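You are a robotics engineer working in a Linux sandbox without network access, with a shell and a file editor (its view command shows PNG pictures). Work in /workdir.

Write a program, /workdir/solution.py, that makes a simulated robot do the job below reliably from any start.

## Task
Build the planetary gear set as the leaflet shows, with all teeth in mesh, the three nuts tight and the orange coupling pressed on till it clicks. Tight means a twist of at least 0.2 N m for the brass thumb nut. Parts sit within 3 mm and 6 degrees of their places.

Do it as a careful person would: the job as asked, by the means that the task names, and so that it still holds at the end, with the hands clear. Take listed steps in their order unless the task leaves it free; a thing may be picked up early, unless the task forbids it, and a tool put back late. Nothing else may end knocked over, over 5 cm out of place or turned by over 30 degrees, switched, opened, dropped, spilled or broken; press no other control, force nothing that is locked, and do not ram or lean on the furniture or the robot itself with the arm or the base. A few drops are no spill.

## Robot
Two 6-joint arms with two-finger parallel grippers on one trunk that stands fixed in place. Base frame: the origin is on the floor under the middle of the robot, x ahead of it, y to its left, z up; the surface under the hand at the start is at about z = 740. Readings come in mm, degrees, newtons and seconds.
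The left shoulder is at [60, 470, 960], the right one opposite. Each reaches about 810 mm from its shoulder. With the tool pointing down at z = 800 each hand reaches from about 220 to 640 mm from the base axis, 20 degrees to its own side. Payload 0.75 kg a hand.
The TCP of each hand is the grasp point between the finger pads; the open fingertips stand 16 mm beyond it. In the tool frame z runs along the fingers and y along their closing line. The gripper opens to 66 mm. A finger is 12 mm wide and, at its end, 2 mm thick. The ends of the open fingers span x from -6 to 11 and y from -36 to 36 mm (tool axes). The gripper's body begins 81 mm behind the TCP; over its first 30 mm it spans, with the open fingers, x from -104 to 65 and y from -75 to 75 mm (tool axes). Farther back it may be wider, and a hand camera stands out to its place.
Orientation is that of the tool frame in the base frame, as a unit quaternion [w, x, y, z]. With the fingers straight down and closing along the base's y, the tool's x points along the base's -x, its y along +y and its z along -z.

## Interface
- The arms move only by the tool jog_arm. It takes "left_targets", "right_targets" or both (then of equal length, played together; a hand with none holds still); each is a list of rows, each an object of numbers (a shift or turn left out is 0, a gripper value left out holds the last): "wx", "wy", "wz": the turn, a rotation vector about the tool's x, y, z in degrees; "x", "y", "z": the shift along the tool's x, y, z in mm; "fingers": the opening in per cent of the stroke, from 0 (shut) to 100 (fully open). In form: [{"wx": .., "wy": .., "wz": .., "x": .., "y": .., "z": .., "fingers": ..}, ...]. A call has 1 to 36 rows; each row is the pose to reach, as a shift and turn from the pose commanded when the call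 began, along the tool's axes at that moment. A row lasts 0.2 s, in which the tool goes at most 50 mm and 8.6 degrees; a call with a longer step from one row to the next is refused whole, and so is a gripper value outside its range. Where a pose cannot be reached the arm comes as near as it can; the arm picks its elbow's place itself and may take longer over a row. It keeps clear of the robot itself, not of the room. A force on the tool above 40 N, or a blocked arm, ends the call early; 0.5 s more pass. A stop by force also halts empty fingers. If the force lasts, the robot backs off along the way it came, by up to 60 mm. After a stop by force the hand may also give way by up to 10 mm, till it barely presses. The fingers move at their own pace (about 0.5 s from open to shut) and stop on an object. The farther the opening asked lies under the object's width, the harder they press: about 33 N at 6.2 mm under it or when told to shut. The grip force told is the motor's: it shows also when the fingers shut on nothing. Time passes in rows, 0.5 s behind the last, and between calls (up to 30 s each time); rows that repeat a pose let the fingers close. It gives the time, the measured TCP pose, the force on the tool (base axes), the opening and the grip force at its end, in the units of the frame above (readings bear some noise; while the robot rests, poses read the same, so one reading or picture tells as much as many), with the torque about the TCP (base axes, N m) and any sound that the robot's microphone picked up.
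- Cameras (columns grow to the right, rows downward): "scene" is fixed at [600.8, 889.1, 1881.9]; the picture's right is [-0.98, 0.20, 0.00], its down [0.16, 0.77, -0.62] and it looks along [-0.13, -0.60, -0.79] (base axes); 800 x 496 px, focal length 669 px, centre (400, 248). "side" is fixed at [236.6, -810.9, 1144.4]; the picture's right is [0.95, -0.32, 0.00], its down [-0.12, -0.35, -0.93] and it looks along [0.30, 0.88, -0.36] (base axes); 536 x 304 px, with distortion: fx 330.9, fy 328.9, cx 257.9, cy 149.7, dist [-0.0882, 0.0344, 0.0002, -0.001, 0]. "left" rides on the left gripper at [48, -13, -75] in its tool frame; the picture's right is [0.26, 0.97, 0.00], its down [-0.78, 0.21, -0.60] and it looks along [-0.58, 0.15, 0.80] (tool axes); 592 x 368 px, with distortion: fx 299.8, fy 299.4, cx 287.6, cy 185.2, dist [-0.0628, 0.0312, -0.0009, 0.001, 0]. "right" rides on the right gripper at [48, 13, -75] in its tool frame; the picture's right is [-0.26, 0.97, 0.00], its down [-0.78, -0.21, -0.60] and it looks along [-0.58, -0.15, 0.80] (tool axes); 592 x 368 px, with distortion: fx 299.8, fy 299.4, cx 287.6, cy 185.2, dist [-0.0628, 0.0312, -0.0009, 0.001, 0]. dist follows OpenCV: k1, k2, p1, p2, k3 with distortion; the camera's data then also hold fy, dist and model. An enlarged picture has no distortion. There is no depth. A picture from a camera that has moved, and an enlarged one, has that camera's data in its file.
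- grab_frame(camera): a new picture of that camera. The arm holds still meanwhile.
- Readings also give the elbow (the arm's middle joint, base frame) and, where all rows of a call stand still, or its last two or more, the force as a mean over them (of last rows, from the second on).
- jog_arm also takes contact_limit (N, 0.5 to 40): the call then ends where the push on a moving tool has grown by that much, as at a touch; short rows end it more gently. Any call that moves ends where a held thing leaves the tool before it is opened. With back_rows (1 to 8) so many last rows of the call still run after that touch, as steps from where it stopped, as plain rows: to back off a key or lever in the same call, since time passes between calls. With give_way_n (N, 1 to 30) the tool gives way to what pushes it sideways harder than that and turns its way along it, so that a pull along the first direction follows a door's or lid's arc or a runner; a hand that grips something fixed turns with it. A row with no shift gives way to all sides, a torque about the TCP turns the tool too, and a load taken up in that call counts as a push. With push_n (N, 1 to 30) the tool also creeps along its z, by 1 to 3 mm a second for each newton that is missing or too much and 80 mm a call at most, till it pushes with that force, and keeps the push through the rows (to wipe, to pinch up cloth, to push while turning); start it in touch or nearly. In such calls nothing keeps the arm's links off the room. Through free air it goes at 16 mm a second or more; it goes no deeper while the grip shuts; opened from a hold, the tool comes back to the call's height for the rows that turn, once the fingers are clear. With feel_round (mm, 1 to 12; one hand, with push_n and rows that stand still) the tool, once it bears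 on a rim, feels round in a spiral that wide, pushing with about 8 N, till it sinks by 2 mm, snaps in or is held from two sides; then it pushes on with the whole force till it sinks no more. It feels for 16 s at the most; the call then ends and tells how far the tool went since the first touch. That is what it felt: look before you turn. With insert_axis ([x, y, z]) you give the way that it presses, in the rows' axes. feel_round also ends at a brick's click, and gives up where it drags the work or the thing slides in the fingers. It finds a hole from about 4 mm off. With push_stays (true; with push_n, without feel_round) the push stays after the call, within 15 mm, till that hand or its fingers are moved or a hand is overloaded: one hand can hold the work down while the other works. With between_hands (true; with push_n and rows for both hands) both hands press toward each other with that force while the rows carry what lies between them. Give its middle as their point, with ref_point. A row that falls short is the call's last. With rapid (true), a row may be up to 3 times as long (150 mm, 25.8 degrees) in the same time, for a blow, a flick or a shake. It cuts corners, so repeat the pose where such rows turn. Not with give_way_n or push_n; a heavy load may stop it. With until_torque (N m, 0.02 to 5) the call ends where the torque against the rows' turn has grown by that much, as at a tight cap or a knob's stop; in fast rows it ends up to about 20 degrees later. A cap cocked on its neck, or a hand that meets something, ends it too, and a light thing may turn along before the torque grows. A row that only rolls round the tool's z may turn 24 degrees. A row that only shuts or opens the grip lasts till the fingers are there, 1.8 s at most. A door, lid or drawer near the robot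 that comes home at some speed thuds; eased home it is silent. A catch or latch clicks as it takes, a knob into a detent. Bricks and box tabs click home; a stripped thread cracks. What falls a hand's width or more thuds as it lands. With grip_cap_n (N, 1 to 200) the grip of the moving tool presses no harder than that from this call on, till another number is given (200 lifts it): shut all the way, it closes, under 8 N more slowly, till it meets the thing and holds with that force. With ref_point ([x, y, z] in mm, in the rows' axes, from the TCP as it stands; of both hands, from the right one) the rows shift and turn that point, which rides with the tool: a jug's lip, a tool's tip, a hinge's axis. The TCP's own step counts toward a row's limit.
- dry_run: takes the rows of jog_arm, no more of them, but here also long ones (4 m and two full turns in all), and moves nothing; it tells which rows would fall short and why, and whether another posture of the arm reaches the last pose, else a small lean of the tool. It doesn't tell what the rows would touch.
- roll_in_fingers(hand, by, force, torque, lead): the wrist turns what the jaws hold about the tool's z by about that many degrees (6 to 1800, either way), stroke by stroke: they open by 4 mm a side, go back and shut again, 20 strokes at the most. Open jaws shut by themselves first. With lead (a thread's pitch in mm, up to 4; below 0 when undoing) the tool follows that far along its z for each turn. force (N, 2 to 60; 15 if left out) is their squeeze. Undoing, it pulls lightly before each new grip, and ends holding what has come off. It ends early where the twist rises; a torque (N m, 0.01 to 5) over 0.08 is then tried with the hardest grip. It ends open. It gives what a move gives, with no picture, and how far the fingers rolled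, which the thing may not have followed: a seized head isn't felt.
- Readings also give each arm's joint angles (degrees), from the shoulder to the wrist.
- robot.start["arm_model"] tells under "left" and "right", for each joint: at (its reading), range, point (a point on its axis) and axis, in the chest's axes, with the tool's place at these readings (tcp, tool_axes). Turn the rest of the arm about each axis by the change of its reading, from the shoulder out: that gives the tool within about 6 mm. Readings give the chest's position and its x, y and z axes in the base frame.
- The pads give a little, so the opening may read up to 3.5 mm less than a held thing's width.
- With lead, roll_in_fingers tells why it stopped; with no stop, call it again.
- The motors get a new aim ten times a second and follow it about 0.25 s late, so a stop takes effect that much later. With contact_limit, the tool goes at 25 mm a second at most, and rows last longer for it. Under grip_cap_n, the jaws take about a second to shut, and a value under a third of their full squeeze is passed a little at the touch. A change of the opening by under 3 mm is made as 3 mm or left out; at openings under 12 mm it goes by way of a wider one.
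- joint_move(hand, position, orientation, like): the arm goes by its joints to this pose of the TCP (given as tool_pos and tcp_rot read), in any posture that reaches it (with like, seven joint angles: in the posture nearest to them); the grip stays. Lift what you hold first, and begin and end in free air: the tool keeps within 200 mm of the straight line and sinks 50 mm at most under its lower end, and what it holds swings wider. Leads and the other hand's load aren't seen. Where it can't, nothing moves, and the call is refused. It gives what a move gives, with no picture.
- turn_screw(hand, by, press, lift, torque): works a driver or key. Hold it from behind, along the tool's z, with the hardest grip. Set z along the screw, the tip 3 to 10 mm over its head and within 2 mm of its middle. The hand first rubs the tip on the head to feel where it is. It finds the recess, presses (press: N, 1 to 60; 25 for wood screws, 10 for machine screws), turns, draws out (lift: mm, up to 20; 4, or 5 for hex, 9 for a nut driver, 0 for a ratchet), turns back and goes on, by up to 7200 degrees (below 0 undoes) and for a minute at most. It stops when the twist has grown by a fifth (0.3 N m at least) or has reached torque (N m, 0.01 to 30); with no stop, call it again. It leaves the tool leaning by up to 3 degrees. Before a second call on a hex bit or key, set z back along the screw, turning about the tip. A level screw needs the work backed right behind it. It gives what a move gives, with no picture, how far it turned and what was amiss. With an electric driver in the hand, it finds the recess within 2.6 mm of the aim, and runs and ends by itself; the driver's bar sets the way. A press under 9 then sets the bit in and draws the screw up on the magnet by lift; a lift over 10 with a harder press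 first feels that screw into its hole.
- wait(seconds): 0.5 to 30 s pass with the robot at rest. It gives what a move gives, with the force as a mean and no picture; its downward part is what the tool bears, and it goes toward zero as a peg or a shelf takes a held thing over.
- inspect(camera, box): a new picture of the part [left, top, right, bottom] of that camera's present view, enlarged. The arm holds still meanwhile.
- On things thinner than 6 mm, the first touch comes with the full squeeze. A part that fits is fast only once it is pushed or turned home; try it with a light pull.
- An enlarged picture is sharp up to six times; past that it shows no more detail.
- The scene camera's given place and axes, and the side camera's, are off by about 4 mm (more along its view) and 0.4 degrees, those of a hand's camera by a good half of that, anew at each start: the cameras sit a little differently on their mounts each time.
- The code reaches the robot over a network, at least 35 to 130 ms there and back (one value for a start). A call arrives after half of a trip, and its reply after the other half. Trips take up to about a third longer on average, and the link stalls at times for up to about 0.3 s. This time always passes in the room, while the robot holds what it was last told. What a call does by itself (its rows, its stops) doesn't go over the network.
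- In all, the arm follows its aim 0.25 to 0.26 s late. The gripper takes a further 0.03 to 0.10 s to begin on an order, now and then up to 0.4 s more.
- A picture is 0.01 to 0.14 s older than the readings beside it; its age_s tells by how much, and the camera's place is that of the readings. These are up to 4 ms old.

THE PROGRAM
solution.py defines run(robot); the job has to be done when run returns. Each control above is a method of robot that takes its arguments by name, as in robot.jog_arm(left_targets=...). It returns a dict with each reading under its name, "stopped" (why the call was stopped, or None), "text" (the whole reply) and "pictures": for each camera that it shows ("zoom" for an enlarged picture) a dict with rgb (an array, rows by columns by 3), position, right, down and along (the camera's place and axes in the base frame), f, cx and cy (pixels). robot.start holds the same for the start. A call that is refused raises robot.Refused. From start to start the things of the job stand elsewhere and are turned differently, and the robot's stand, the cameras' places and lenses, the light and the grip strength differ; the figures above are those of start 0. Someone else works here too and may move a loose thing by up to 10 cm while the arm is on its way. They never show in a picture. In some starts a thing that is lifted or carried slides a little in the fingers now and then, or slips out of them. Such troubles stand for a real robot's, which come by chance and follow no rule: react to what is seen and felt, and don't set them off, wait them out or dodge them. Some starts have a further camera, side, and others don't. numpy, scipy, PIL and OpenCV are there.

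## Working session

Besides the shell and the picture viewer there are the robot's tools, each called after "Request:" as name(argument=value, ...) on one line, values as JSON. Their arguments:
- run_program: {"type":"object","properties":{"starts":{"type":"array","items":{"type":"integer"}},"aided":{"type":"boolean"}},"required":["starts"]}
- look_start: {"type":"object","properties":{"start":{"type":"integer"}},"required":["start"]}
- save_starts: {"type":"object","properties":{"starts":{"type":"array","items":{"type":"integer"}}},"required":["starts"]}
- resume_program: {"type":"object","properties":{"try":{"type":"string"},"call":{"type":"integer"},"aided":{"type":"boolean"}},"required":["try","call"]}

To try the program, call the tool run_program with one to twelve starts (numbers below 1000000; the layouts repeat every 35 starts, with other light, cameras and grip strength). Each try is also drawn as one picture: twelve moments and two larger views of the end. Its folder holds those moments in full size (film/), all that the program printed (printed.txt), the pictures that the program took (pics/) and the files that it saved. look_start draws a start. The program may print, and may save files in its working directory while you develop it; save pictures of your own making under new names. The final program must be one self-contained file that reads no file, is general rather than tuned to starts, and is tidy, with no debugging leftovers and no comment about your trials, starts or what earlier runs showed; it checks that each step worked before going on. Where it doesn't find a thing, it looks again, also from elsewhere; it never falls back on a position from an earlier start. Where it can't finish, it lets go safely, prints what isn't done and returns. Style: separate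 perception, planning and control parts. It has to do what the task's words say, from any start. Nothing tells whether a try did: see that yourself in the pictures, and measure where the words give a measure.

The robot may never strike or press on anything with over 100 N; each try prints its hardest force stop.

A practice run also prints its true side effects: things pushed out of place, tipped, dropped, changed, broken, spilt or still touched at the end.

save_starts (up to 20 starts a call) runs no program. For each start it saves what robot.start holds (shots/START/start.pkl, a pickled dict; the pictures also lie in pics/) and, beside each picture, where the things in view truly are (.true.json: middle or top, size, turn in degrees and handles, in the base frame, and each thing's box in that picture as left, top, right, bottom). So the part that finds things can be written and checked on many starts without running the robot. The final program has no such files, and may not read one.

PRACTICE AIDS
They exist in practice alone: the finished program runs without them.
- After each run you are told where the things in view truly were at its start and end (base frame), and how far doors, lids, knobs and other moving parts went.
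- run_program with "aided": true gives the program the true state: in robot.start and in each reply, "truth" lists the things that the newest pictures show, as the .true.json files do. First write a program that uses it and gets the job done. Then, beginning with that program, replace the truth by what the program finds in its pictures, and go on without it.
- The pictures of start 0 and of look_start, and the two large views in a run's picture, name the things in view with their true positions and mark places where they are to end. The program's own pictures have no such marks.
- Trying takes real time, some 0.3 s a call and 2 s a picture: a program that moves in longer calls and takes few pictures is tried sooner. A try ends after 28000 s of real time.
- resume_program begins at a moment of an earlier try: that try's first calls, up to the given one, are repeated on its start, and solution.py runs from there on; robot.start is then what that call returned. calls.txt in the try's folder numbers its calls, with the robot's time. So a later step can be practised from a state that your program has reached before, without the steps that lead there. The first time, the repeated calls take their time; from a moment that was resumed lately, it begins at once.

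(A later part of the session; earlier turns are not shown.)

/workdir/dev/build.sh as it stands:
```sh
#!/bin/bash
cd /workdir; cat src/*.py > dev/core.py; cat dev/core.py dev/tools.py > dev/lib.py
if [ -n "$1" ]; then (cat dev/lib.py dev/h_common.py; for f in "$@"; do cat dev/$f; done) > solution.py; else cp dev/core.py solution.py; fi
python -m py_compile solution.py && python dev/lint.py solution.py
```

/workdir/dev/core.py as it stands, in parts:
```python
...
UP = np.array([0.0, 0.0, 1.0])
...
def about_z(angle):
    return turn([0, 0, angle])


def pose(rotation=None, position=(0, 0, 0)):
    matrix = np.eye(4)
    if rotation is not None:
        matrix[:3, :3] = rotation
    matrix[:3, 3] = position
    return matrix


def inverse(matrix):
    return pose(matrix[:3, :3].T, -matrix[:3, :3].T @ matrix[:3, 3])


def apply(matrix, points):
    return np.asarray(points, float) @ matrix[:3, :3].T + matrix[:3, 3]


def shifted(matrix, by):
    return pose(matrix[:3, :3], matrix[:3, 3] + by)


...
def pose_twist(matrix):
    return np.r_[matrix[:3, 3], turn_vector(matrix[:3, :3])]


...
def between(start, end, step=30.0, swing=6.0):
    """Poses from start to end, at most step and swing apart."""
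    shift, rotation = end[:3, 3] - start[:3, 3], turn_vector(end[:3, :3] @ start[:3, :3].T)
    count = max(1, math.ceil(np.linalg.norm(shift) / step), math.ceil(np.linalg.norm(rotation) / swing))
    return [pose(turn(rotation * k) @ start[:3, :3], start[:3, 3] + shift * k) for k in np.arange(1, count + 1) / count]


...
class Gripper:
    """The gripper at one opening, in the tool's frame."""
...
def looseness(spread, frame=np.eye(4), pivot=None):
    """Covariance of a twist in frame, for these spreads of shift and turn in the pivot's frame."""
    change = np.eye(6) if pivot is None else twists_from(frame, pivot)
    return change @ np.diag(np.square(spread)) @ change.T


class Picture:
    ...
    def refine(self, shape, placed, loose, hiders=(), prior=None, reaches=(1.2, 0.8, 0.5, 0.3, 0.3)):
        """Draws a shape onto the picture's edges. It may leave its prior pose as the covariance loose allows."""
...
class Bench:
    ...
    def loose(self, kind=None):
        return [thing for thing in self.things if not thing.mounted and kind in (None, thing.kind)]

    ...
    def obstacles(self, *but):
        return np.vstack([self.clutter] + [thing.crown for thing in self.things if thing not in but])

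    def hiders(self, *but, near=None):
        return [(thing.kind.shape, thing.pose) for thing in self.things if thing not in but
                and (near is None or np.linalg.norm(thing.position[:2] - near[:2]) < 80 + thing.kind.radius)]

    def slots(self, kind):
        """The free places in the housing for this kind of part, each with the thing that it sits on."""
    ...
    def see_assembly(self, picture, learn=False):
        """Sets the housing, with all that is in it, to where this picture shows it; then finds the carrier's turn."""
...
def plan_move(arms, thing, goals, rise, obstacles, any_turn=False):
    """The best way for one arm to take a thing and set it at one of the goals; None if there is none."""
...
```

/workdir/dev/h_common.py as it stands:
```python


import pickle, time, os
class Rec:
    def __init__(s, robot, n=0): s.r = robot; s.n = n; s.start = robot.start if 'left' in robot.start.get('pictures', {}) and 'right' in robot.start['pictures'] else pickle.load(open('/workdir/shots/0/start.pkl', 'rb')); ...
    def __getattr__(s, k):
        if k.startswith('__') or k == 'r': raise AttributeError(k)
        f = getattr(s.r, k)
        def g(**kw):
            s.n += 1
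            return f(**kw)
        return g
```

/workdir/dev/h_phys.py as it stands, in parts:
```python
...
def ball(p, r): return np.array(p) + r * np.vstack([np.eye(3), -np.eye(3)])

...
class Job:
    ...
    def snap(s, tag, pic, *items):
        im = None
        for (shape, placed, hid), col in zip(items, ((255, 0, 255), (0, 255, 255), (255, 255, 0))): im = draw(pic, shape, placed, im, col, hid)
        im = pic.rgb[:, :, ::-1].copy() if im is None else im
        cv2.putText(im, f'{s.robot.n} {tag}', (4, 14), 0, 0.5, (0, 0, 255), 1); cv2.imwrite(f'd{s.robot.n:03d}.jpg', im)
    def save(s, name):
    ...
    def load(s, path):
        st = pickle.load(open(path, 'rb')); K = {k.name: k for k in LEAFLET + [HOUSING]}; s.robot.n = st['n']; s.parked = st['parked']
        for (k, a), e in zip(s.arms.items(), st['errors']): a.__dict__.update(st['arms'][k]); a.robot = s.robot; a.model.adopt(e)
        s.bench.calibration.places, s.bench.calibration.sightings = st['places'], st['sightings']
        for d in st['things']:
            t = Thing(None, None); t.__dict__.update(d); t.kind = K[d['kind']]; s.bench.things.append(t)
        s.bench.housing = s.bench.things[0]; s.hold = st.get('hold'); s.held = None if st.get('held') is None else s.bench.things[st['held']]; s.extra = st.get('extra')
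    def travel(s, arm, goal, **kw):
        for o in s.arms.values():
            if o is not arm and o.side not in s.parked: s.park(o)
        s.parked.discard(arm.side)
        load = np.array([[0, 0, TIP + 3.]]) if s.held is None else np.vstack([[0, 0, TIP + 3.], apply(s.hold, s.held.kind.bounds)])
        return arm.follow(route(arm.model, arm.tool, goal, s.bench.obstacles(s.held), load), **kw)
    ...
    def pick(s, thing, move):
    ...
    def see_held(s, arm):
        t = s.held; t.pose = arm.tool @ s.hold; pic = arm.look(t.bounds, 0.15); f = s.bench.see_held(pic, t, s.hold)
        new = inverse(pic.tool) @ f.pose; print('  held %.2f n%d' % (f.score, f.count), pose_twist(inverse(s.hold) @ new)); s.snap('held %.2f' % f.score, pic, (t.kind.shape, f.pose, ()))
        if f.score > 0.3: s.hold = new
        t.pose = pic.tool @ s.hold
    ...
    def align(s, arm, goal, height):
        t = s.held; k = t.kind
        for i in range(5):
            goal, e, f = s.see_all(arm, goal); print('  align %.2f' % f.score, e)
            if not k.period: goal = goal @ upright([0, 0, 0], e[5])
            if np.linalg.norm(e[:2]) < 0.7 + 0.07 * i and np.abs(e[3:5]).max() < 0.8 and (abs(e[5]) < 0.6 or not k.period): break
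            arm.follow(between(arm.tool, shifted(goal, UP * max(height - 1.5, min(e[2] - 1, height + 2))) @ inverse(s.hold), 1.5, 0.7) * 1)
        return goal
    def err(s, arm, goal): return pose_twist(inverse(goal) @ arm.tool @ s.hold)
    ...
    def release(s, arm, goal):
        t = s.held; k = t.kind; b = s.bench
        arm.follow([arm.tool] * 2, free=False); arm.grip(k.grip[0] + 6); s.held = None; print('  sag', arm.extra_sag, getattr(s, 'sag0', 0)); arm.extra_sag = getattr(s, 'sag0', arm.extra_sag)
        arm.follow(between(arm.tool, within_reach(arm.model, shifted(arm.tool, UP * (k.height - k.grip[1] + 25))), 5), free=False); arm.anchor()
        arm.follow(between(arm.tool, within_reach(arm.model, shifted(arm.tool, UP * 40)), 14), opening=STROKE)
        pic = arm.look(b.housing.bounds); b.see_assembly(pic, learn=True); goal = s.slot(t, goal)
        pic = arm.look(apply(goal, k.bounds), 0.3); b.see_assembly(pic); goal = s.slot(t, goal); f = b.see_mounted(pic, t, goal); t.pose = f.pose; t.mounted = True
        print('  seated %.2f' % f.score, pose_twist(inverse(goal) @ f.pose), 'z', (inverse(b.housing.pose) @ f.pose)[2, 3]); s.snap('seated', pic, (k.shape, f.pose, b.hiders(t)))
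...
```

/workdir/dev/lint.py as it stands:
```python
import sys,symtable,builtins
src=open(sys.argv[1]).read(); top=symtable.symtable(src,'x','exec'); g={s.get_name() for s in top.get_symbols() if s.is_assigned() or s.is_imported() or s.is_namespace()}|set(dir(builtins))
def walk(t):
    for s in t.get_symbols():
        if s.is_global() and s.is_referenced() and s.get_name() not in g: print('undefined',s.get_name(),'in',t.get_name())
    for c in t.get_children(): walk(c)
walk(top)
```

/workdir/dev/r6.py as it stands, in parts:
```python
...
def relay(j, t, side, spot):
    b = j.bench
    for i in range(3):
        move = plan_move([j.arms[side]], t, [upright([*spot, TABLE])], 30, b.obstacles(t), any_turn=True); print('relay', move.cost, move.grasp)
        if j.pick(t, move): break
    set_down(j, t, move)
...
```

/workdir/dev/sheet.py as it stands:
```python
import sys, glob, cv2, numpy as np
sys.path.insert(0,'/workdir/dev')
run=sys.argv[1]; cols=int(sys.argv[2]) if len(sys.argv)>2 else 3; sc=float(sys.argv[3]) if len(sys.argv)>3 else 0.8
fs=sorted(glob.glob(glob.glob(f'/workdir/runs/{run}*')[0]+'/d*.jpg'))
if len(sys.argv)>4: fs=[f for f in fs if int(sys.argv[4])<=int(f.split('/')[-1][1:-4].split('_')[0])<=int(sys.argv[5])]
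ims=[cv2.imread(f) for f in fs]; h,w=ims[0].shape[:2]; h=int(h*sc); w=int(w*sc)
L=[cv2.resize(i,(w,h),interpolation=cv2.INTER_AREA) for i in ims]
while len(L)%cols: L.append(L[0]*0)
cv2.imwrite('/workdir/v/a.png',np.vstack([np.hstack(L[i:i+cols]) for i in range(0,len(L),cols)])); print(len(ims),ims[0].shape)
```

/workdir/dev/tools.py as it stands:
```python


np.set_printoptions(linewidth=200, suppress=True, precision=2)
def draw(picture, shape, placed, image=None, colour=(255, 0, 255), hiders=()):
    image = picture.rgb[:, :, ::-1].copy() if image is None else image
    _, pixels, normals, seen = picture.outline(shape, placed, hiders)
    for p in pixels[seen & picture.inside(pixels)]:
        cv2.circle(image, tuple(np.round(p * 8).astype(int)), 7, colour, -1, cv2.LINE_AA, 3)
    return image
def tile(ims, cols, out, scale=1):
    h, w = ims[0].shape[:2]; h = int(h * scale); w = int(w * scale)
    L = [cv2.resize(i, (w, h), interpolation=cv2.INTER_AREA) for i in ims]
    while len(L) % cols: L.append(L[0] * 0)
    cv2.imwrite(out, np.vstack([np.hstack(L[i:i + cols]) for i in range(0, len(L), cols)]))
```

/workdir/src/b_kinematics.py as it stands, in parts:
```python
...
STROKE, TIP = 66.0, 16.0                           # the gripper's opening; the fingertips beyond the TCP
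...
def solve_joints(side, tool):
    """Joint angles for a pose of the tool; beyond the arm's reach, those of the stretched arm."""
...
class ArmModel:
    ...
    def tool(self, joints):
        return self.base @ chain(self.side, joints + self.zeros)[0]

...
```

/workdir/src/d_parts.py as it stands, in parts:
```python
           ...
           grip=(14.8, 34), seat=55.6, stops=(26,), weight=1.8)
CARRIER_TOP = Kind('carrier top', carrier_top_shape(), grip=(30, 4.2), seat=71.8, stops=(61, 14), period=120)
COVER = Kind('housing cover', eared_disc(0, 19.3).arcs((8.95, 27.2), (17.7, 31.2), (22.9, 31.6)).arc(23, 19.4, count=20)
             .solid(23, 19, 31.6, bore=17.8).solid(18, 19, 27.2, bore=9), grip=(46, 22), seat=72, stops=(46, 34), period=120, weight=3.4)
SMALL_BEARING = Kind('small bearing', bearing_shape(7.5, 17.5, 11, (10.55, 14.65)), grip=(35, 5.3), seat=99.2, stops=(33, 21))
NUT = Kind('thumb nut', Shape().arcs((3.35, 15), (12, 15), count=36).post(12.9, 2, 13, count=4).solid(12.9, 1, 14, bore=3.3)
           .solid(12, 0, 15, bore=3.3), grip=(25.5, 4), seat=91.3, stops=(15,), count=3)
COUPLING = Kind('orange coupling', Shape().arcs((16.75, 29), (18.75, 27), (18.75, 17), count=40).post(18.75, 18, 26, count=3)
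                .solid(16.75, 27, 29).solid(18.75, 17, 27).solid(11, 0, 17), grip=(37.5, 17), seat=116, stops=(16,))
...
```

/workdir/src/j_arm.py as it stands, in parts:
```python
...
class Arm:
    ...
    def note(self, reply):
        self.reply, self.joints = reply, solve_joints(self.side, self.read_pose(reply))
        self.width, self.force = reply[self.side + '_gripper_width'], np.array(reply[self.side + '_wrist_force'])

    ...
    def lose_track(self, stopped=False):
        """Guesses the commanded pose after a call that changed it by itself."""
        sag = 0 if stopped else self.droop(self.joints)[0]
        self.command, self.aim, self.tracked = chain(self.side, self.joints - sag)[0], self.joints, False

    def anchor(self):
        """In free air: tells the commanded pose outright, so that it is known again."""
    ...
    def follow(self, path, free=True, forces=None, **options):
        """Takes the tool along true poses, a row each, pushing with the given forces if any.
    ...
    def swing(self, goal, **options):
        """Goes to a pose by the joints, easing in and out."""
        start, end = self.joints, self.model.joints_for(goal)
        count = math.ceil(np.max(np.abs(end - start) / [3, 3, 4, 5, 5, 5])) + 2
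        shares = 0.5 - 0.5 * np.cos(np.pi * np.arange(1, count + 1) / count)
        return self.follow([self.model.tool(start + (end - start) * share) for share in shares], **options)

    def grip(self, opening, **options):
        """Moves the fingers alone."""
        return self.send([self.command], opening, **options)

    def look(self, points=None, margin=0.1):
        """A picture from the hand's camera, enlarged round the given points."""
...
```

```bash
cd /workdir; sed -i 's/seat=72, stops=(46, 34)/seat=71.5, stops=(46, 34)/; s/seat=71.8, stops=(61, 14)/seat=71.4, stops=(61, 14)/' src/d_parts.py; cat > dev/r8.py <<'E'
def nut_state(j, arm, t, goal):
    b = j.bench; pic = arm.look(); b.see_assembly(pic); pic = arm.look(apply(goal, ball([0, 0, 12], 22)), 0.1)
    f = max((pic.refine(NUT.shape, shifted(goal, UP * h), looseness((.7, .7, 2, 2, 2, 5)), b.hiders(t, near=goal[:3, 3])) for h in range(-2, 14, 2)), key=merit_of)
    print('  nut %.2f' % f.score, pose_twist(inverse(goal) @ f.pose)); j.snap('nut', pic, (NUT.shape, f.pose, ()))
def run(robot):
    j = Job(Rec(robot)); j.load('/workdir/runs/032_start0/small.pkl'); b = j.bench; j.held = None; arm = j.arms['left']
    Gripper.PINCH[0] = 0
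    t = b.loose(NUT)[0]; goal = b.slots(NUT)[1][0]; goal = min((g for g, _ in b.slots(NUT)), key=lambda g: -g[1, 3])
    for i in range(3):
        move = plan_move([arm], t, [goal], 20, b.obstacles(t)); print(move.cost, move.grasp)
        if j.pick(t, move): break
    goal = move.goal
    j.travel(arm, shifted(goal, UP * 21) @ inverse(j.hold)); j.see_held(arm); print('hold', pose_twist(j.hold)); goal = j.align(arm, goal, 15)
    for h in (6, 2, -2):
        st = arm.follow(between(arm.tool, shifted(goal, UP * h) @ inverse(j.hold), 2, 1), free=False); e = j.err(arm, goal); print('  down', h, st, e, arm.force)
        if e[2] > h + 3: break
    j.see_held(arm); j.extra = goal; j.save('nut_on')
    for by in (360, 1080):
        t0 = arm.reply['t']; r = j.robot.roll_in_fingers(hand='left', by=by, force=10, lead=1.0, torque=0.25); arm.note(r)
        print(r['text'][:700], '\n', list(r), r['t'] - t0); print(j.err(arm, goal), arm.joints); nut_state(j, arm, t, goal)
E
dev/build.sh h_phys.py r8.py
```

```text
(no output)
```

Request:
resume_program(try="032_start0", call=502)

```text
start 0: the program ran to its end; ended at 826 s after 29 calls; force stops 0; side effects: none; picture: runs/033_start0/film.png
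truly, at the start (base frame, mm): gear housing middle [489.0, 44.0, 790.0], turned -92.0 degrees; large bearing middle [431.0, 230.0, 746.0], turned -111.0 degrees; planet carrier middle [472.0, 442.0, 762.0], turned 176.0 degrees; planet pin middle [543.0, 169.0, 756.0], turned -72.0 degrees; bronze bush middle [491.0, 276.0, 749.0], turned 170.0 degrees; planet gear middle [297.0, 392.0, 748.0], turned -13.0 degrees; planet pin middle [671.0, 353.0, 756.0], turned -100.0 degrees; bronze bush middle [373.0, 359.0, 749.0], turned -44.0 degrees; planet gear middle [324.0, -14.0, 748.0], turned -109.0 degrees; planet pin middle [438.0, 351.0, 756.0], turned 20.0 degrees; bronze bush middle [477.0, 369.0, 749.0], turned 54.0 degrees; planet gear middle [404.0, 308.0, 748.0], turned 176.0 degrees; ring gear middle [522.0, -142.0, 749.0], turned 6.0 degrees; sun gear shaft middle [278.0, 331.0, 775.0], turned 134.0 degrees; carrier top middle [599.0, -301.0, 745.0], turned 168.0 degrees; housing cover middle [318.0, -160.0, 756.0], turned -86.0 degrees
truly, at the end (base frame, mm): gear housing middle [437.0, 108.0, 790.0], turned -92.0 degrees; ring gear middle [428.0, 100.0, 803.0], turned 28.0 degrees; housing cover middle [437.0, 114.0, 828.0], turned -92.0 degrees; small bearing middle [437.0, 104.0, 844.0], turned 178.0 degrees; brass thumb nut middle [254.0, -33.0, 747.0], turned -85.0 degrees; brass thumb nut middle [439.0, 170.0, 843.0], turned -96.0 degrees; brass thumb nut middle [329.0, 39.0, 747.0], turned -81.0 degrees; drive coupling middle [300.0, -342.0, 753.0], turned -90.0 degrees; parts block middle [550.0, 312.0, 748.0], turned -90.0 degrees; leaflet middle [771.0, 31.0, 873.0], turned -91.0 degrees
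0.6]
left_mean force: [6.33, -4.75, 0.24]
left_torque: [0.23, 0.18, -0.02]
left_gripper_width: 59.5
left_grip_force: 0.0
left_joint angles: [37.3, 32.1, 0.0, 83.0, 3.5, 64.7, -149.0]
left_elbow: [226.9, 343.0, 1182.0]
right_tool_pos: [336.5, -424.7, 988.2]
right_tcp_rot: [0.027, -0.1, 0.994, -0.019]
right_wrist_force: [0.7, -0.6, -1.3]
right_mean force: [0.49, 0.06, -0.25]
right_torque: [0.01, 0.02, 0.01]
right_gripper_width: 65.9
right_grip_force: 0.0
right_joint angles: [11.1, -14.9, 0.0, 119.9, -2.6, 72.3, 0.3]
right_elbow: [41.1, -474.0, 1264.9]
chest position: [0.0, - 
 ['stopped', 'text', 't', 'left_tool_pos', 'left_tcp_rot', 'left_wrist_force', 'left_mean force', 'left_torque', 'left_gripper_width', 'left_grip_force', 'left_joint angles', 'left_elbow', 'right_tool_pos', 'right_tcp_rot', 'right_wrist_force', 'right_mean force', 'right_torque', 'right_gripper_width', 'right_grip_force', 'right_joint angles', 'right_elbow', 'chest position', 'chest axes', 'stops so far', 'fingers rolled', 'strokes', 'pictures'] 60.39999999999998
[  -1.26    0.73    3.82    0.08   -0.06 -146.37] [-37.3   32.08  83.02  -3.58  64.78 149.04]
  nut 0.93 [-0.44  0.29  4.64  0.02 -0.13  0.  ]
t: 825.9
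left_tool_pos: [437.5, 165.9, 839.8]
left_tcp_rot: [0.009, 0.788, 0.615, -0.024]
left_wrist_force: [3.6, -1.9, 0.1]
left_mean force: [1.24, -0.39, 0.06]
left_torque: [0.09, 0.28, 0.02]
left_gripper_width: 65.9
left_grip_force: 0.0
left_joint angles: [37.7, 33.9, 0.0, 83.2, 3.2, 62.7, -68.0]
left_elbow: [230.9, 338.1, 1176.0]
right_tool_pos: [336.5, -424.7, 988.5]
right_tcp_rot: [0.027, -0.1, 0.994, -0.019]
right_wrist_force: [0.2, -0.2, 0.4]
right_mean force: [0.31, -0.12, -0.08]
right_torque: [0.01, -0.03, -0.03]
right_gripper_width: 65.9
right_grip_force: 0.1
right_joint angles: [11.1, -14.9, 0.0, 119.9, -2.6, 72.3, 0.3]
right_elbow: [41.1, -474.0, 1264.9]
chest position: [0.0, -0 
 ['stopped', 'text', 't', 'left_tool_pos', 'left_tcp_rot', 'left_wrist_force', 'left_mean force', 'left_torque', 'left_gripper_width', 'left_grip_force', 'left_joint angles', 'left_elbow', 'right_tool_pos', 'right_tcp_rot', 'right_wrist_force', 'right_mean force', 'right_torque', 'right_gripper_width', 'right_grip_force', 'right_joint angles', 'right_elbow', 'chest position', 'chest axes', 'stops so far', 'fingers rolled', 'strokes', 'pictures'] 62.299999999999955
[ -1.35  -2.18 -12.21   0.46   0.02 -65.71] [-37.65  33.84  83.28  -3.29  62.6   67.92]
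  nut 0.93 [-0.81  0.47  4.35  0.06 -0.1   0.  ]
```

```bash
cd /workdir; grep -v -E '^(right_|chest|left_elbow|left_tcp|left_joint)' runs/033_start0/printed.txt | cut -c1-260; tail -32 runs/033_start0/calls.txt; python dev/sheet.py 033 3 0.8
```

```text
0.30322602864570053 Grasp(cost=np.float64(0.0019243480706657504), heading=np.float64(-44.870077820157576), lean=0, side=0)
 found 0.76 [-7.48 -2.21  0.07]
 grasp err [-0.6  -0.59  0.02] [-0.6  -0.59  0.02] width 24.6 F 33.0 moved [ 0.34  0.26 -0.07]
  held 0.95 n75 [-0.7   0.08  0.28  0.01  0.23  0.  ]
 lifted None 24.6 [ 0.4 -1.  -8.1]
  held 0.93 n75 [-0.    0.06 -0.    0.18 -0.02 -0.  ]
hold [   0.6    -0.4    19.75  -68.77 -166.      0.12]
  align 0.61 [-2.07  1.12 19.17  0.43 -0.13  0.24]
  align 0.64 [-0.2  -0.82 16.99 -0.06 -0.35 -0.14]
  align 0.62 [-0.88 -0.77 15.39  0.04 -0.11 -0.09]
  align 0.61 [ 0.59 -1.41 14.46  0.05 -0.11  0.01]
  align 0.63 [-1.24  0.77 12.83  0.06  0.13  0.02]
  down 6 None [-0.75  0.43  5.74  0.25  0.14  0.13] [0.  0.8 4.5]
  down 2 None [-0.52  0.38  5.64  0.19  0.04  0.13] [ 0.5 -1.  12.9]
  held 0.96 n75 [ 0.12 -0.13 -0.18  0.02 -0.09  0.  ]
saved nut_on call 525 t 703.2
t: 763.6
left_tool_pos: [436.6, 168.9, 855.9]
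left_wrist_force: [5.8, -3.8, 0.6]
left_mean force: [6.33, -4.75, 0.24]
left_torque: [0.23, 0.18, -0.02]
left_gripper_width: 59.5
left_grip_force: 0.0
 ['stopped', 'text', 't', 'left_tool_pos', 'left_tcp_rot', 'left_wrist_force', 'left_mean force', 'left_torque', 'left_gripper_width', 'left_grip_force', 'left_joint angles', 'left_elbow', 'right_tool_pos', 'right_tcp_rot', 'right_wrist_force', 'right_mean for
[  -1.26    0.73    3.82    0.08   -0.06 -146.37] [-37.3   32.08  83.02  -3.58  64.78 149.04]
  nut 0.93 [-0.44  0.29  4.64  0.02 -0.13  0.  ]
t: 825.9
left_tool_pos: [437.5, 165.9, 839.8]
left_wrist_force: [3.6, -1.9, 0.1]
left_mean force: [1.24, -0.39, 0.06]
left_torque: [0.09, 0.28, 0.02]
left_gripper_width: 65.9
left_grip_force: 0.0
 ['stopped', 'text', 't', 'left_tool_pos', 'left_tcp_rot', 'left_wrist_force', 'left_mean force', 'left_torque', 'left_gripper_width', 'left_grip_force', 'left_joint angles', 'left_elbow', 'right_tool_pos', 'right_tcp_rot', 'right_wrist_force', 'right_mean for
[ -1.35  -2.18 -12.21   0.46   0.02 -65.71] [-37.65  33.84  83.28  -3.29  62.6   67.92]
  nut 0.93 [-0.81  0.47  4.35  0.06 -0.1   0.  ]
500 673.4 s jog_arm
501 673.5 s inspect
502 673.7 s inspect
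503 679.7 s jog_arm
504 683.3 s jog_arm
505 683.4 s inspect
506 684.7 s jog_arm
507 686.3 s jog_arm
508 687.4 s jog_arm
509 689.2 s jog_arm
510 689.3 s inspect
511 694.4 s jog_arm
512 694.5 s inspect
513 694.8 s inspect
514 696.0 s jog_arm
515 696.1 s inspect
516 697.0 s jog_arm
517 697.1 s inspect
518 698.2 s jog_arm
519 698.3 s inspect
520 699.4 s jog_arm
521 699.5 s inspect
522 700.6 s jog_arm
523 702.2 s jog_arm
524 703.2 s jog_arm
525 703.4 s inspect
526 763.6 s roll_in_fingers
527 763.7 s inspect
528 763.9 s inspect
529 825.9 s roll_in_fingers
530 826.0 s inspect
531 826.1 s inspect
11 (373, 592, 3)
```

View /workdir/v/a.png

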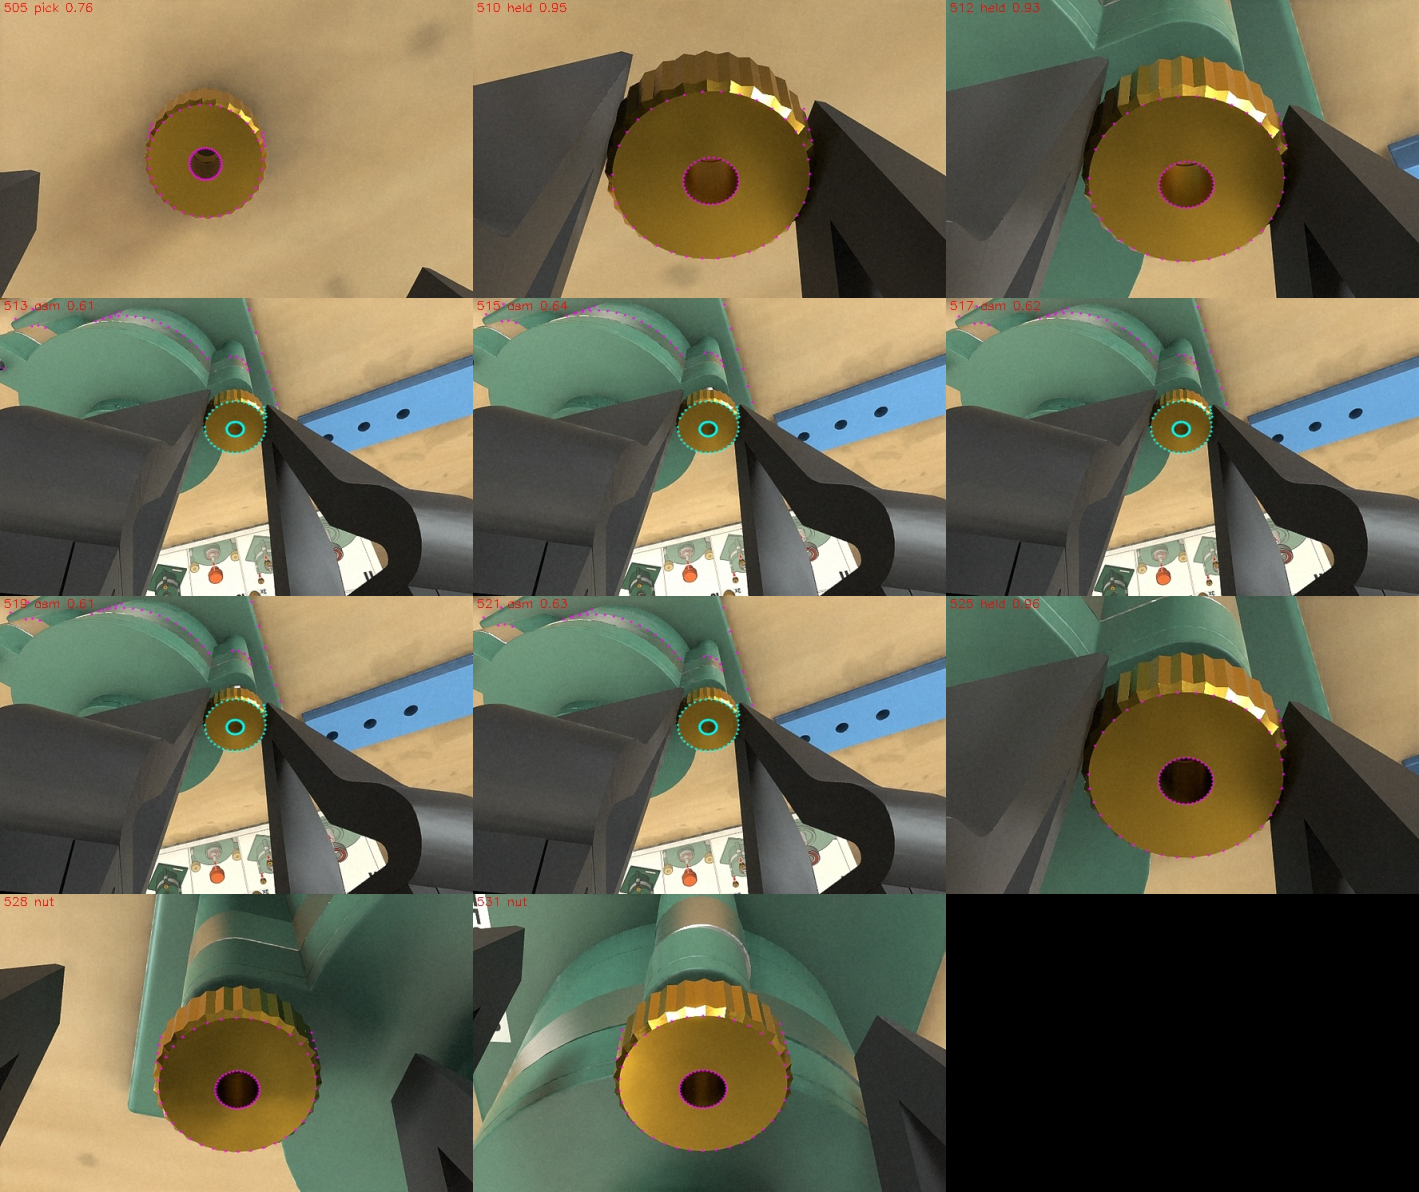

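```bash
cd /workdir; python - <<'E'
import pickle
s=pickle.load(open('shots/0/start.pkl','rb')); print([(j['range']) for j in s['arm_model']['left']['joints']] if 'joints' in s['arm_model']['left'] else s['arm_model']['left'])
E
cat > dev/r9.py <<'E'
def roll(arm, angle, step, opening, sink=0, **kw):
    n = max(1, math.ceil(abs(angle) / step)); rows = [dict(fingers=100 * opening / STROKE)] + [dict(wz=angle * (i + 1) / n) for i in range(n)]
    arm.note(arm.robot.jog_arm(**{arm.side + '_targets': rows}, **kw)); arm.command = arm.command @ pose(about_z(angle))
    if arm.reply['stopped']: print(arm.reply['stopped']); arm.lose_track(True)
def run(robot):
    j = Job(Rec(robot)); j.load('/workdir/runs/033_start0/nut_on.pkl'); b = j.bench; arm = j.arms['left']; goal = j.extra; t = j.held
    def rep(tag): r = arm.reply; print(tag, 't %.1f' % r['t'], 'w', arm.width, r['left_grip_force'], 'q6 %.1f lag %.2f' % (arm.joints[5], solve_joints('left', arm.command)[5] - arm.joints[5]), 'Tz', r['left_torque'][2], 'F', arm.force, 'tcp', arm.tool[:3, 3] - goal[:3, 3])
    rep('start'); arm.follow([arm.tool] * 2, free=False); rep('eased')
    for i in range(9):
        roll(arm, 158 - solve_joints('left', arm.command)[5], 23.9, 22.5); rep('in  ')
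        tight = abs(arm.reply['left_torque'][2]) > 0.15
        roll(arm, -316, 23.9, 34); rep('back')
        if i in (0, 3) or tight:
            t.pose = shifted(goal, UP * 3); nut_state(j, arm, t, goal)
        if tight: break
    j.save('snug')
    arm.grip(0); rep('full')
    for i in range(12):
        roll(arm, 3, 3, 0); rep('more')
        if abs(arm.reply['left_torque'][2]) > 0.6: break
    roll(arm, -1, 3, 34); rep('open'); nut_state(j, arm, t, goal)
E
python - <<'E'
s=open('/workdir/dev/r8.py').read(); open('/workdir/dev/r8a.py','w').write(s[:s.index('def run')])
E
dev/build.sh h_phys.py r8a.py r9.py
```

```text
{'at': [51.89, 16.05, 0.0, 74.66, 0.06, 90.18, 51.67], 'range': [[-175.0, 175.0], [-104.0, 70.0], [0.0, 0.0], [2.0, 178.0], [-175.0, 175.0], [-105.0, 126.0], [-175.0, 175.0]], 'point': [[60.0, 470.0, -48.0], [60.0, 470.0, 0.0], [60.0, 470.0, 0.0], [146.5, 359.7, 271.8], [269.9, 202.3, 269.4], [331.6, 123.7, 268.1], [330.6, 124.9, 163.4]], 'axis': [[0.0, 0.0, -1.0], [0.7868, 0.6172, 0.0], [0.0, 0.0, 0.0], [0.7868, 0.6172, 0.0], [-0.6171, 0.7868, 0.0124], [0.7868, 0.6172, -0.001], [0.0103, -0.0115, 0.9999]], 'slides': [False, False, False, False, False, False, False], 'tcp': [329.7, 126.0, 68.4], 'tool_axes': [[-1.0, 0.003, 0.0095], [0.0031, 0.9999, 0.0115], [-0.0095, 0.0115, -0.9999]]}
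```

Request:
resume_program(try="033_start0", call=525)

```text
start 0: the program ran to its end; ended at 790 s after 39 calls; force stops 1, the hardest at 50 N; side effects: gs nut is still touched; picture: runs/034_start0/film.png
truly, at the start (base frame, mm): gear housing middle [489.0, 44.0, 790.0], turned -92.0 degrees; large bearing middle [431.0, 230.0, 746.0], turned -111.0 degrees; planet carrier middle [472.0, 442.0, 762.0], turned 176.0 degrees; planet pin middle [543.0, 169.0, 756.0], turned -72.0 degrees; bronze bush middle [491.0, 276.0, 749.0], turned 170.0 degrees; planet gear middle [297.0, 392.0, 748.0], turned -13.0 degrees; planet pin middle [671.0, 353.0, 756.0], turned -100.0 degrees; bronze bush middle [373.0, 359.0, 749.0], turned -44.0 degrees; planet gear middle [324.0, -14.0, 748.0], turned -109.0 degrees; planet pin middle [438.0, 351.0, 756.0], turned 20.0 degrees; bronze bush middle [477.0, 369.0, 749.0], turned 54.0 degrees; planet gear middle [404.0, 308.0, 748.0], turned 176.0 degrees; ring gear middle [522.0, -142.0, 749.0], turned 6.0 degrees; sun gear shaft middle [278.0, 331.0, 775.0], turned 134.0 degrees; carrier top middle [599.0, -301.0, 745.0], turned 168.0 degrees; housing cover middle [318.0, -160.0, 756.0], turned -86.0 degrees
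truly, at the end (base frame, mm): gear housing middle [438.0, 108.0, 790.0], turned -92.0 degrees; ring gear middle [429.0, 100.0, 803.0], turned 27.0 degrees; sun gear shaft middle [437.0, 105.0, 831.0], turned 115.0 degrees; housing cover middle [438.0, 114.0, 828.0], turned -92.0 degrees; small bearing middle [437.0, 104.0, 844.0], turned 177.0 degrees; brass thumb nut middle [254.0, -33.0, 747.0], turned -85.0 degrees; brass thumb nut middle [440.0, 170.0, 838.0], turned -68.0 degrees; brass thumb nut middle [329.0, 39.0, 747.0], turned -81.0 degrees; drive coupling middle [300.0, -342.0, 753.0], turned -90.0 degrees; parts block middle [550.0, 312.0, 748.0], turned -90.0 degrees; leaflet middle [771.0, 31.0, 873.0], turned -91.0 degrees
.73]
in   t 745.9 w 25.0 13.5 q6 157.9 lag 0.10 Tz 0.06 F [ 0.  -0.7 -0.6] tcp [-1.86  0.72 19.68]
back t 749.9 w 33.9 0.2 q6 -157.7 lag -0.26 Tz -0.02 F [ 3.3 -2.6  0.8] tcp [-1.23  2.4  19.13]
in   t 753.5 w 25.0 13.3 q6 157.3 lag 0.66 Tz 0.06 F [ 3.  -2.2 -0.3] tcp [-1.07  0.37 19.3 ]
back t 757.4 w 33.9 0.1 q6 -157.5 lag -0.50 Tz -0.05 F [ 0.3 -0.1  1.2] tcp [-1.62  2.42 19.13]
stopped in row 14 (left hand): the held thing left the tool; the commanded pose is now the measured one
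in   t 761.5 w 21.1 0.6 q6 116.3 lag 0.00 Tz 0.01 F [ 1.  -0.3 -0.9] tcp [12.05 14.58 20.14]
stopped in row 9 (left hand): the force on the tool passed its limit at 50 N (the readings are from after the stop); the commanded pose is now the measured one
back t 764.0 w 34.2 0.0 q6 2.3 lag 0.00 Tz -0.11 F [ 1.7 -0.9  4.6] tcp [-0.07 31.4  18.6 ]
in   t 766.4 w 22.1 0.0 q6 156.8 lag 1.16 Tz 0.0 F [ 2.2 -0.5  0.8] tcp [ 2.19 32.24 18.5 ]
back t 770.2 w 31.4 0.0 q6 -157.1 lag -0.89 Tz -0.24 F [-21.5  -0.3   6.1] tcp [-35.43  -4.5   20.48]
saved snug call 548 t 770.2
full t 771.3 w 0.0 25.2 q6 -158.0 lag 0.05 Tz -0.01 F [-15.8   1.    2.9] tcp [-21.28   6.19  20.78]
more t 772.3 w 0.0 25.7 q6 -155.4 lag 0.40 Tz 0.0 F [-9.8 -3.5  6.6] tcp [-20.96   6.59  20.8 ]
more t 773.4 w 0.0 25.5 q6 -152.7 lag 0.69 Tz 0.08 F [-12.8  -1.2   6.2] tcp [-20.55   6.67  20.62]
more t 774.4 w 0.0 26.1 q6 -149.8 lag 0.84 Tz 0.02 F [-8.2 -4.   6.4] tcp [-20.24   7.06  20.55]
more t 775.4 w 0.0 26.2 q6 -146.3 lag 0.28 Tz -0.06 F [-6.6 -4.8  7.8] tcp [-19.44   7.65  20.76]
more t 776.5 w 0.0 26.0 q6 -143.3 lag 0.25 Tz -0.11 F [-12.9   0.7   4.5] tcp [-19.16   8.05  20.84]
more t 777.7 w 0.0 25.9 q6 -140.6 lag 0.60 Tz -0.04 F [-13.8   0.4   4.7] tcp [-19.04   8.35  20.76]
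more t 778.9 w 0.0 25.6 q6 -137.5 lag 0.52 Tz -0.11 F [-9.9 -2.5  7.6] tcp [-18.53   8.73  20.69]
more t 780.1 w 0.0 25.4 q6 -134.2 lag 0.17 Tz -0.08 F [-9.6 -3.6  7.3] tcp [-17.95   9.13  20.57]
more t 781.2 w 0.0 26.0 q6 -131.1 lag 0.10 Tz -0.12 F [-12.2   0.8   3.9] tcp [-17.65   9.53  20.68]
more t 782.3 w 0.0 25.9 q6 -128.8 lag 0.82 Tz 0.06 F [-12.9   1.5   2.4] tcp [-17.25   9.92  20.79]
more t 783.3 w 0.0 25.8 q6 -125.1 lag 0.10 Tz -0.13 F [-11.1  -0.9   4.1] tcp [-16.75  10.41  20.8 ]
more t 784.3 w 0.0 25.5 q6 -122.2 lag 0.19 Tz -0.12 F [-13.5   1.1   1.7] tcp [-16.25  10.81  20.91]
open t 790.1 w 29.4 0.1 q6 -122.7 lag -0.35 Tz -0.16 F [-29.3  11.   16. ] tcp [-30.54  11.18  22.33]
  nut 0.40 [-0.04 -0.22  4.04  1.15  0.1   0.01]
```

```bash
cd /workdir; head -24 runs/034_start0/printed.txt | cut -c1-200; tail -40 runs/034_start0/calls.txt | head -26
```

```text
start t 703.2 w 24.6 33.7 q6 2.3 lag 0.36 Tz -0.01 F [ 0.5 -1.  12.9] tcp [-0.08 -0.13 25.36]
eased t 704.4 w 24.6 32.8 q6 2.5 lag -0.14 Tz -0.04 F [-0.5  1.   8.1] tcp [ 0.12  0.33 25.29]
in   t 706.6 w 25.0 11.6 q6 157.5 lag 0.48 Tz 0.0 F [ 0.9 -0.3  4.9] tcp [-0.07  0.46 24.88]
back t 710.5 w 33.9 0.0 q6 -157.7 lag -0.33 Tz 0.04 F [-6.8  4.   0.6] tcp [-1.75  1.62 22.18]
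  nut 0.89 [ 0.01 -0.11  5.38 -0.4  -0.28 -0.  ]
in   t 715.0 w 25.0 12.5 q6 157.5 lag 0.47 Tz 0.03 F [ 2.1 -1.3  2.8] tcp [-1.36  0.7  21.28]
back t 718.9 w 33.9 0.2 q6 -157.9 lag -0.13 Tz 0.05 F [-0.4  1.2  0.3] tcp [-2.03  2.23 20.41]
in   t 722.6 w 25.0 13.1 q6 157.4 lag 0.55 Tz 0.06 F [-0.5 -0.2  0.4] tcp [-1.66  0.62 20.27]
back t 726.5 w 33.9 0.0 q6 -157.4 lag -0.56 Tz -0.01 F [-2.   0.9 -0.3] tcp [-1.85  2.13 19.49]
in   t 730.1 w 25.0 13.4 q6 157.7 lag 0.31 Tz 0.05 F [-1.1  0.2  1.1] tcp [-1.19  0.39 19.77]
back t 733.7 w 33.9 0.1 q6 -157.4 lag -0.58 Tz -0.07 F [ 1.  -1.5  0.7] tcp [-1.83  2.33 19.21]
  nut 0.90 [ 0.06 -0.16  2.67 -0.33 -0.53  0.  ]
in   t 738.2 w 25.0 13.2 q6 157.4 lag 0.63 Tz 0.03 F [ 4.9 -3.4  0.3] tcp [-0.67  0.47 19.8 ]
back t 741.8 w 33.9 0.1 q6 -158.0 lag 0.03 Tz 0.03 F [-0.3  1.1 -1. ] tcp [-1.82  2.32 18.73]
in   t 745.9 w 25.0 13.5 q6 157.9 lag 0.10 Tz 0.06 F [ 0.  -0.7 -0.6] tcp [-1.86  0.72 19.68]
back t 749.9 w 33.9 0.2 q6 -157.7 lag -0.26 Tz -0.02 F [ 3.3 -2.6  0.8] tcp [-1.23  2.4  19.13]
in   t 753.5 w 25.0 13.3 q6 157.3 lag 0.66 Tz 0.06 F [ 3.  -2.2 -0.3] tcp [-1.07  0.37 19.3 ]
back t 757.4 w 33.9 0.1 q6 -157.5 lag -0.50 Tz -0.05 F [ 0.3 -0.1  1.2] tcp [-1.62  2.42 19.13]
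stopped in row 14 (left hand): the held thing left the tool; the commanded pose is now the measured one
in   t 761.5 w 21.1 0.6 q6 116.3 lag 0.00 Tz 0.01 F [ 1.  -0.3 -0.9] tcp [12.05 14.58 20.14]
stopped in row 9 (left hand): the force on the tool passed its limit at 50 N (the readings are from after the stop); the commanded pose is now the measured one
back t 764.0 w 34.2 0.0 q6 2.3 lag 0.00 Tz -0.11 F [ 1.7 -0.9  4.6] tcp [-0.07 31.4  18.6 ]
in   t 766.4 w 22.1 0.0 q6 156.8 lag 1.16 Tz 0.0 F [ 2.2 -0.5  0.8] tcp [ 2.19 32.24 18.5 ]
back t 770.2 w 31.4 0.0 q6 -157.1 lag -0.89 Tz -0.24 F [-21.5  -0.3   6.1] tcp [-35.43  -4.5   20.48]
525 703.4 s inspect
526 704.4 s jog_arm
527 706.6 s jog_arm
528 710.5 s jog_arm
529 710.6 s inspect
530 710.7 s inspect
531 715.0 s jog_arm
532 718.9 s jog_arm
533 722.6 s jog_arm
534 726.5 s jog_arm
535 730.1 s jog_arm
536 733.7 s jog_arm
537 733.8 s inspect
538 734.0 s inspect
539 738.2 s jog_arm
540 741.8 s jog_arm
541 745.9 s jog_arm
542 749.9 s jog_arm
543 753.5 s jog_arm
544 757.4 s jog_arm
545 761.5 s jog_arm
546 764.0 s jog_arm
547 766.4 s jog_arm
548 770.2 s jog_arm
549 771.3 s jog_arm
550 772.3 s jog_arm
```

```bash
cd /workdir; cat > dev/r10.py <<'E'
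def roll(arm, angle, step, opening, sink=0, **kw):
    n = max(1, math.ceil(abs(angle) / step)); rows = [dict(fingers=100 * opening / STROKE)] + [dict(wz=angle * (i + 1) / n) for i in range(n)]
    arm.note(arm.robot.jog_arm(**{arm.side + '_targets': rows}, **kw)); arm.command = arm.command @ pose(about_z(angle))
    if arm.reply['stopped']: print(arm.reply['stopped']); arm.lose_track(True)
    return arm.reply['stopped']
def run(robot):
    j = Job(Rec(robot)); j.load('/workdir/runs/033_start0/nut_on.pkl'); b = j.bench; arm = j.arms['left']; goal = j.extra; t = j.held; j.robot.n = 544
    def rep(tag): r = arm.reply; print(tag, 't %.1f' % r['t'], 'w', arm.width, r['left_grip_force'], 'q6 %.1f lag %.2f' % (arm.joints[5], solve_joints('left', arm.command)[5] - arm.joints[5]), 'Tz', r['left_torque'][2], 'F', arm.force, 'tcp', arm.tool[:3, 3] - goal[:3, 3])
    arm.note(robot.start); arm.lose_track(); rep('start'); t.pose = shifted(goal, UP * 1); nut_state(j, arm, t, goal)
    for i in range(3):
        st = roll(arm, 140, 4, 0, until_torque=0.2); rep('slow')
        if st: break
    arm.follow([arm.tool] * 2, free=False); rep('eased')
    for i in range(10):
        roll(arm, 2, 3, 0); rep('more')
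        if abs(arm.reply['left_torque'][2]) > 0.45: break
    arm.follow([arm.tool] * 2, free=False); rep('eased'); arm.grip(34); rep('open'); nut_state(j, arm, t, goal)
    t.pose = goal; t.mounted = True; j.held = None
    arm.follow(between(arm.tool, shifted(arm.tool, UP * 50), 6), free=False); arm.anchor(); arm.swing(shifted(arm.tool, UP * 20) @ pose(about_z(-arm.joints[5])), opening=66); j.save('nut1')
    c = b.loose(COUPLING)[0]; relay(j, c, 'right', (350, -60)); j.save('relayed')
    for i in range(3):
        move = plan_move([arm], c, [g for g, _ in b.slots(COUPLING)], 25, b.obstacles(c)); print(move.cost, move.grasp)
        if j.pick(c, move): break
    goal = move.goal; j.travel(arm, shifted(goal, UP * 22) @ inverse(j.hold)); j.see_held(arm); goal = j.align(arm, goal, 16); j.extra = goal; j.save('above_coupling')
    for h in (6, 2, -2):
        st = arm.follow(between(arm.tool, shifted(goal, UP * h) @ inverse(j.hold), 2, 1), free=False); e = j.err(arm, goal); print('  down', h, st, e, arm.force, [k for k in arm.reply if 'sound' in k or 'hear' in k])
        if e[2] > h + 3: break
    j.see_held(arm)
    for F in (8, 14, 20, 26):
        p = shifted(goal, UP * e[2]) @ inverse(j.hold); st = arm.follow([p] * 4, forces=[-UP * F * k for k in (.7, .85, 1, 1)]); e = j.err(arm, goal); print('  push', F, st, e, arm.force, {k: v for k, v in arm.reply.items() if 'left' not in k and 'right' not in k and 'chest' not in k and k != 'text'}, arm.reply['text'][-150:])
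        if 'click' in arm.reply['text'] or st: break
    j.see_held(arm); print(j.err(arm, goal)); j.release(arm, goal)
E
python - <<'E'
s=open('/workdir/dev/r6.py').read(); open('/workdir/dev/r6a.py','w').write(s[:s.index('def run')])
E
dev/build.sh h_phys.py r6a.py r8a.py r10.py
```

```text
(no output)
```

Request:
resume_program(try="034_start0", call=544)

```text
start 0: the program ran to its end; ended at 853 s after 63 calls; force stops 0; side effects: none; picture: runs/035_start0/film.png
truly, at the start (base frame, mm): gear housing middle [489.0, 44.0, 790.0], turned -92.0 degrees; large bearing middle [431.0, 230.0, 746.0], turned -111.0 degrees; planet carrier middle [472.0, 442.0, 762.0], turned 176.0 degrees; planet pin middle [543.0, 169.0, 756.0], turned -72.0 degrees; bronze bush middle [491.0, 276.0, 749.0], turned 170.0 degrees; planet gear middle [297.0, 392.0, 748.0], turned -13.0 degrees; planet pin middle [671.0, 353.0, 756.0], turned -100.0 degrees; bronze bush middle [373.0, 359.0, 749.0], turned -44.0 degrees; planet gear middle [324.0, -14.0, 748.0], turned -109.0 degrees; planet pin middle [438.0, 351.0, 756.0], turned 20.0 degrees; bronze bush middle [477.0, 369.0, 749.0], turned 54.0 degrees; planet gear middle [404.0, 308.0, 748.0], turned 176.0 degrees; ring gear middle [522.0, -142.0, 749.0], turned 6.0 degrees; sun gear shaft middle [278.0, 331.0, 775.0], turned 134.0 degrees; carrier top middle [599.0, -301.0, 745.0], turned 168.0 degrees; housing cover middle [318.0, -160.0, 756.0], turned -86.0 degrees
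truly, at the end (base frame, mm): gear housing middle [437.0, 108.0, 790.0], turned -92.0 degrees; ring gear middle [428.0, 100.0, 803.0], turned 28.0 degrees; housing cover middle [438.0, 114.0, 828.0], turned -92.0 degrees; small bearing middle [437.0, 105.0, 844.0], turned 178.0 degrees; brass thumb nut middle [254.0, -33.0, 747.0], turned -85.0 degrees; brass thumb nut middle [439.0, 170.0, 838.0], turned -77.0 degrees; brass thumb nut middle [329.0, 39.0, 747.0], turned -81.0 degrees; drive coupling middle [437.0, 105.0, 869.0], turned -32.0 degrees; parts block middle [550.0, 312.0, 748.0], turned -90.0 degrees; leaflet middle [771.0, 31.0, 873.0], turned -91.0 degrees
ved [-0.21 -0.18 -0.38]
  held 0.76 n91 [-0.36  0.5  -0.52  0.11  0.06  0.01]
 lifted None 36.2 [-0.4  0.  -7.6]
  set [-2.15  0.81 -2.15  0.2   0.2   0.08] [-2.5 -3.   6.4]
saved relayed call 578 t 790.4
0.887682452253162 Grasp(cost=np.float64(0.13637696900286542), heading=np.float64(-61.51665269966353), lean=6, side=0)
 found 0.84 [-0.96  1.87 -1.22]
 grasp err [ 0.55  1.54 -1.08] [-0.39 -0.88  0.57] width 36.2 F 33.9 moved [-0.72 -0.47 -0.15]
  held 0.80 n91 [-0.49  0.27 -0.61  0.07 -0.14  0.02]
 lifted None 36.2 [ 1.3 -2.8 -5.1]
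  held 0.86 n91 [-0.02  0.05  0.01  0.09  0.03  0.  ]
  align 0.50 [ 0.65 -0.75 22.13  0.08 -0.14  0.04]
  align 0.54 [ 0.61 -0.35 18.51  0.05 -0.06  0.09]
saved above_coupling call 592 t 836.1
  down 6 None [-0.18  0.09  5.96  0.14 -0.03 -0.12] [-0.9  1.1  5.3] []
  down 2 None [-0.38 -0.4   4.82 -0.12  0.19  0.17] [1.4 0.  9.5] []
  down -2 None [-0.25 -0.68  3.56 -0.32 -0.08 -0.2 ] [ 0.   0.3 11.5] []
  held 0.84 n91 [ 0.03  0.2   0.02  0.48 -0.08  0.  ]
  push 8 None [ 0.12  0.61  1.96  0.16 -0.05 -0.33] [ 1.2 -2.1 14.2] {'stopped': None, 't': 842.3, 'stops so far': '2, the hardest at 40 N', 'pictures': {}} 170.0]
chest position: [-0.2, -0.1, 959.9]
chest axes: [[1.0, 0.0, 0.0003], [0.0, 1.0, 0.0], [-0.0003, 0.0, 1.0]]
stops so far: 2, the hardest at 40 N
  push 14 None [ 0.47  1.42 -2.39  0.3  -0.22  0.12] [ 7.  -6.5 18.7] {'stopped': None, 't': 843.7, 'heard': 'snap', 'stops so far': '2, the hardest at 40 N', 'pictures': {}} on: [-0.2, -0.2, 959.9]
chest axes: [[1.0, 0.0, 0.0002], [0.0, 1.0, 0.0001], [-0.0002, -0.0001, 1.0]]
heard: snap
stops so far: 2, the hardest at 40 N
  push 20 None [ 0.28  0.75 -2.69 -0.04 -0.27  0.01] [ 4.6 -4.8 32.2] {'stopped': None, 't': 845.1, 'stops so far': '2, the hardest at 40 N', 'pictures': {}} chest position: [-0.4, -0.2, 959.9]
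chest axes: [[1.0, 0.0, 0.0005], [0.0, 1.0, 0.0001], [-0.0005, -0.0001, 1.0]]
stops so far: 2, the hardest at 40 N
  push 26 None [ 0.37  0.87 -2.99  0.07 -0.26  0.01] [ 3.3 -3.  33.6] {'stopped': None, 't': 846.6, 'stops so far': '2, the hardest at 40 N', 'pictures': {}} chest position: [-0.4, -0.2, 959.9]
chest axes: [[1.0, 0.0, 0.0005], [0.0, 1.0, 0.0002], [-0.0005, -0.0002, 1.0]]
stops so far: 2, the hardest at 40 N
  held 0.82 n93 [-0.06 -0.07  0.52 -0.14  0.14  0.01]
[ 0.02  0.88 -2.62 -0.11 -0.11  0.09]
  sag [-0.    0.11  0.   -0.02  0.15  0.04] [-0.    0.    0.27 -0.05 -0.02 -0.  ]
  seated 0.86 [-0.08  0.35 -1.56  0.06 -0.18 -0.  ] z 114.43800682449273
```

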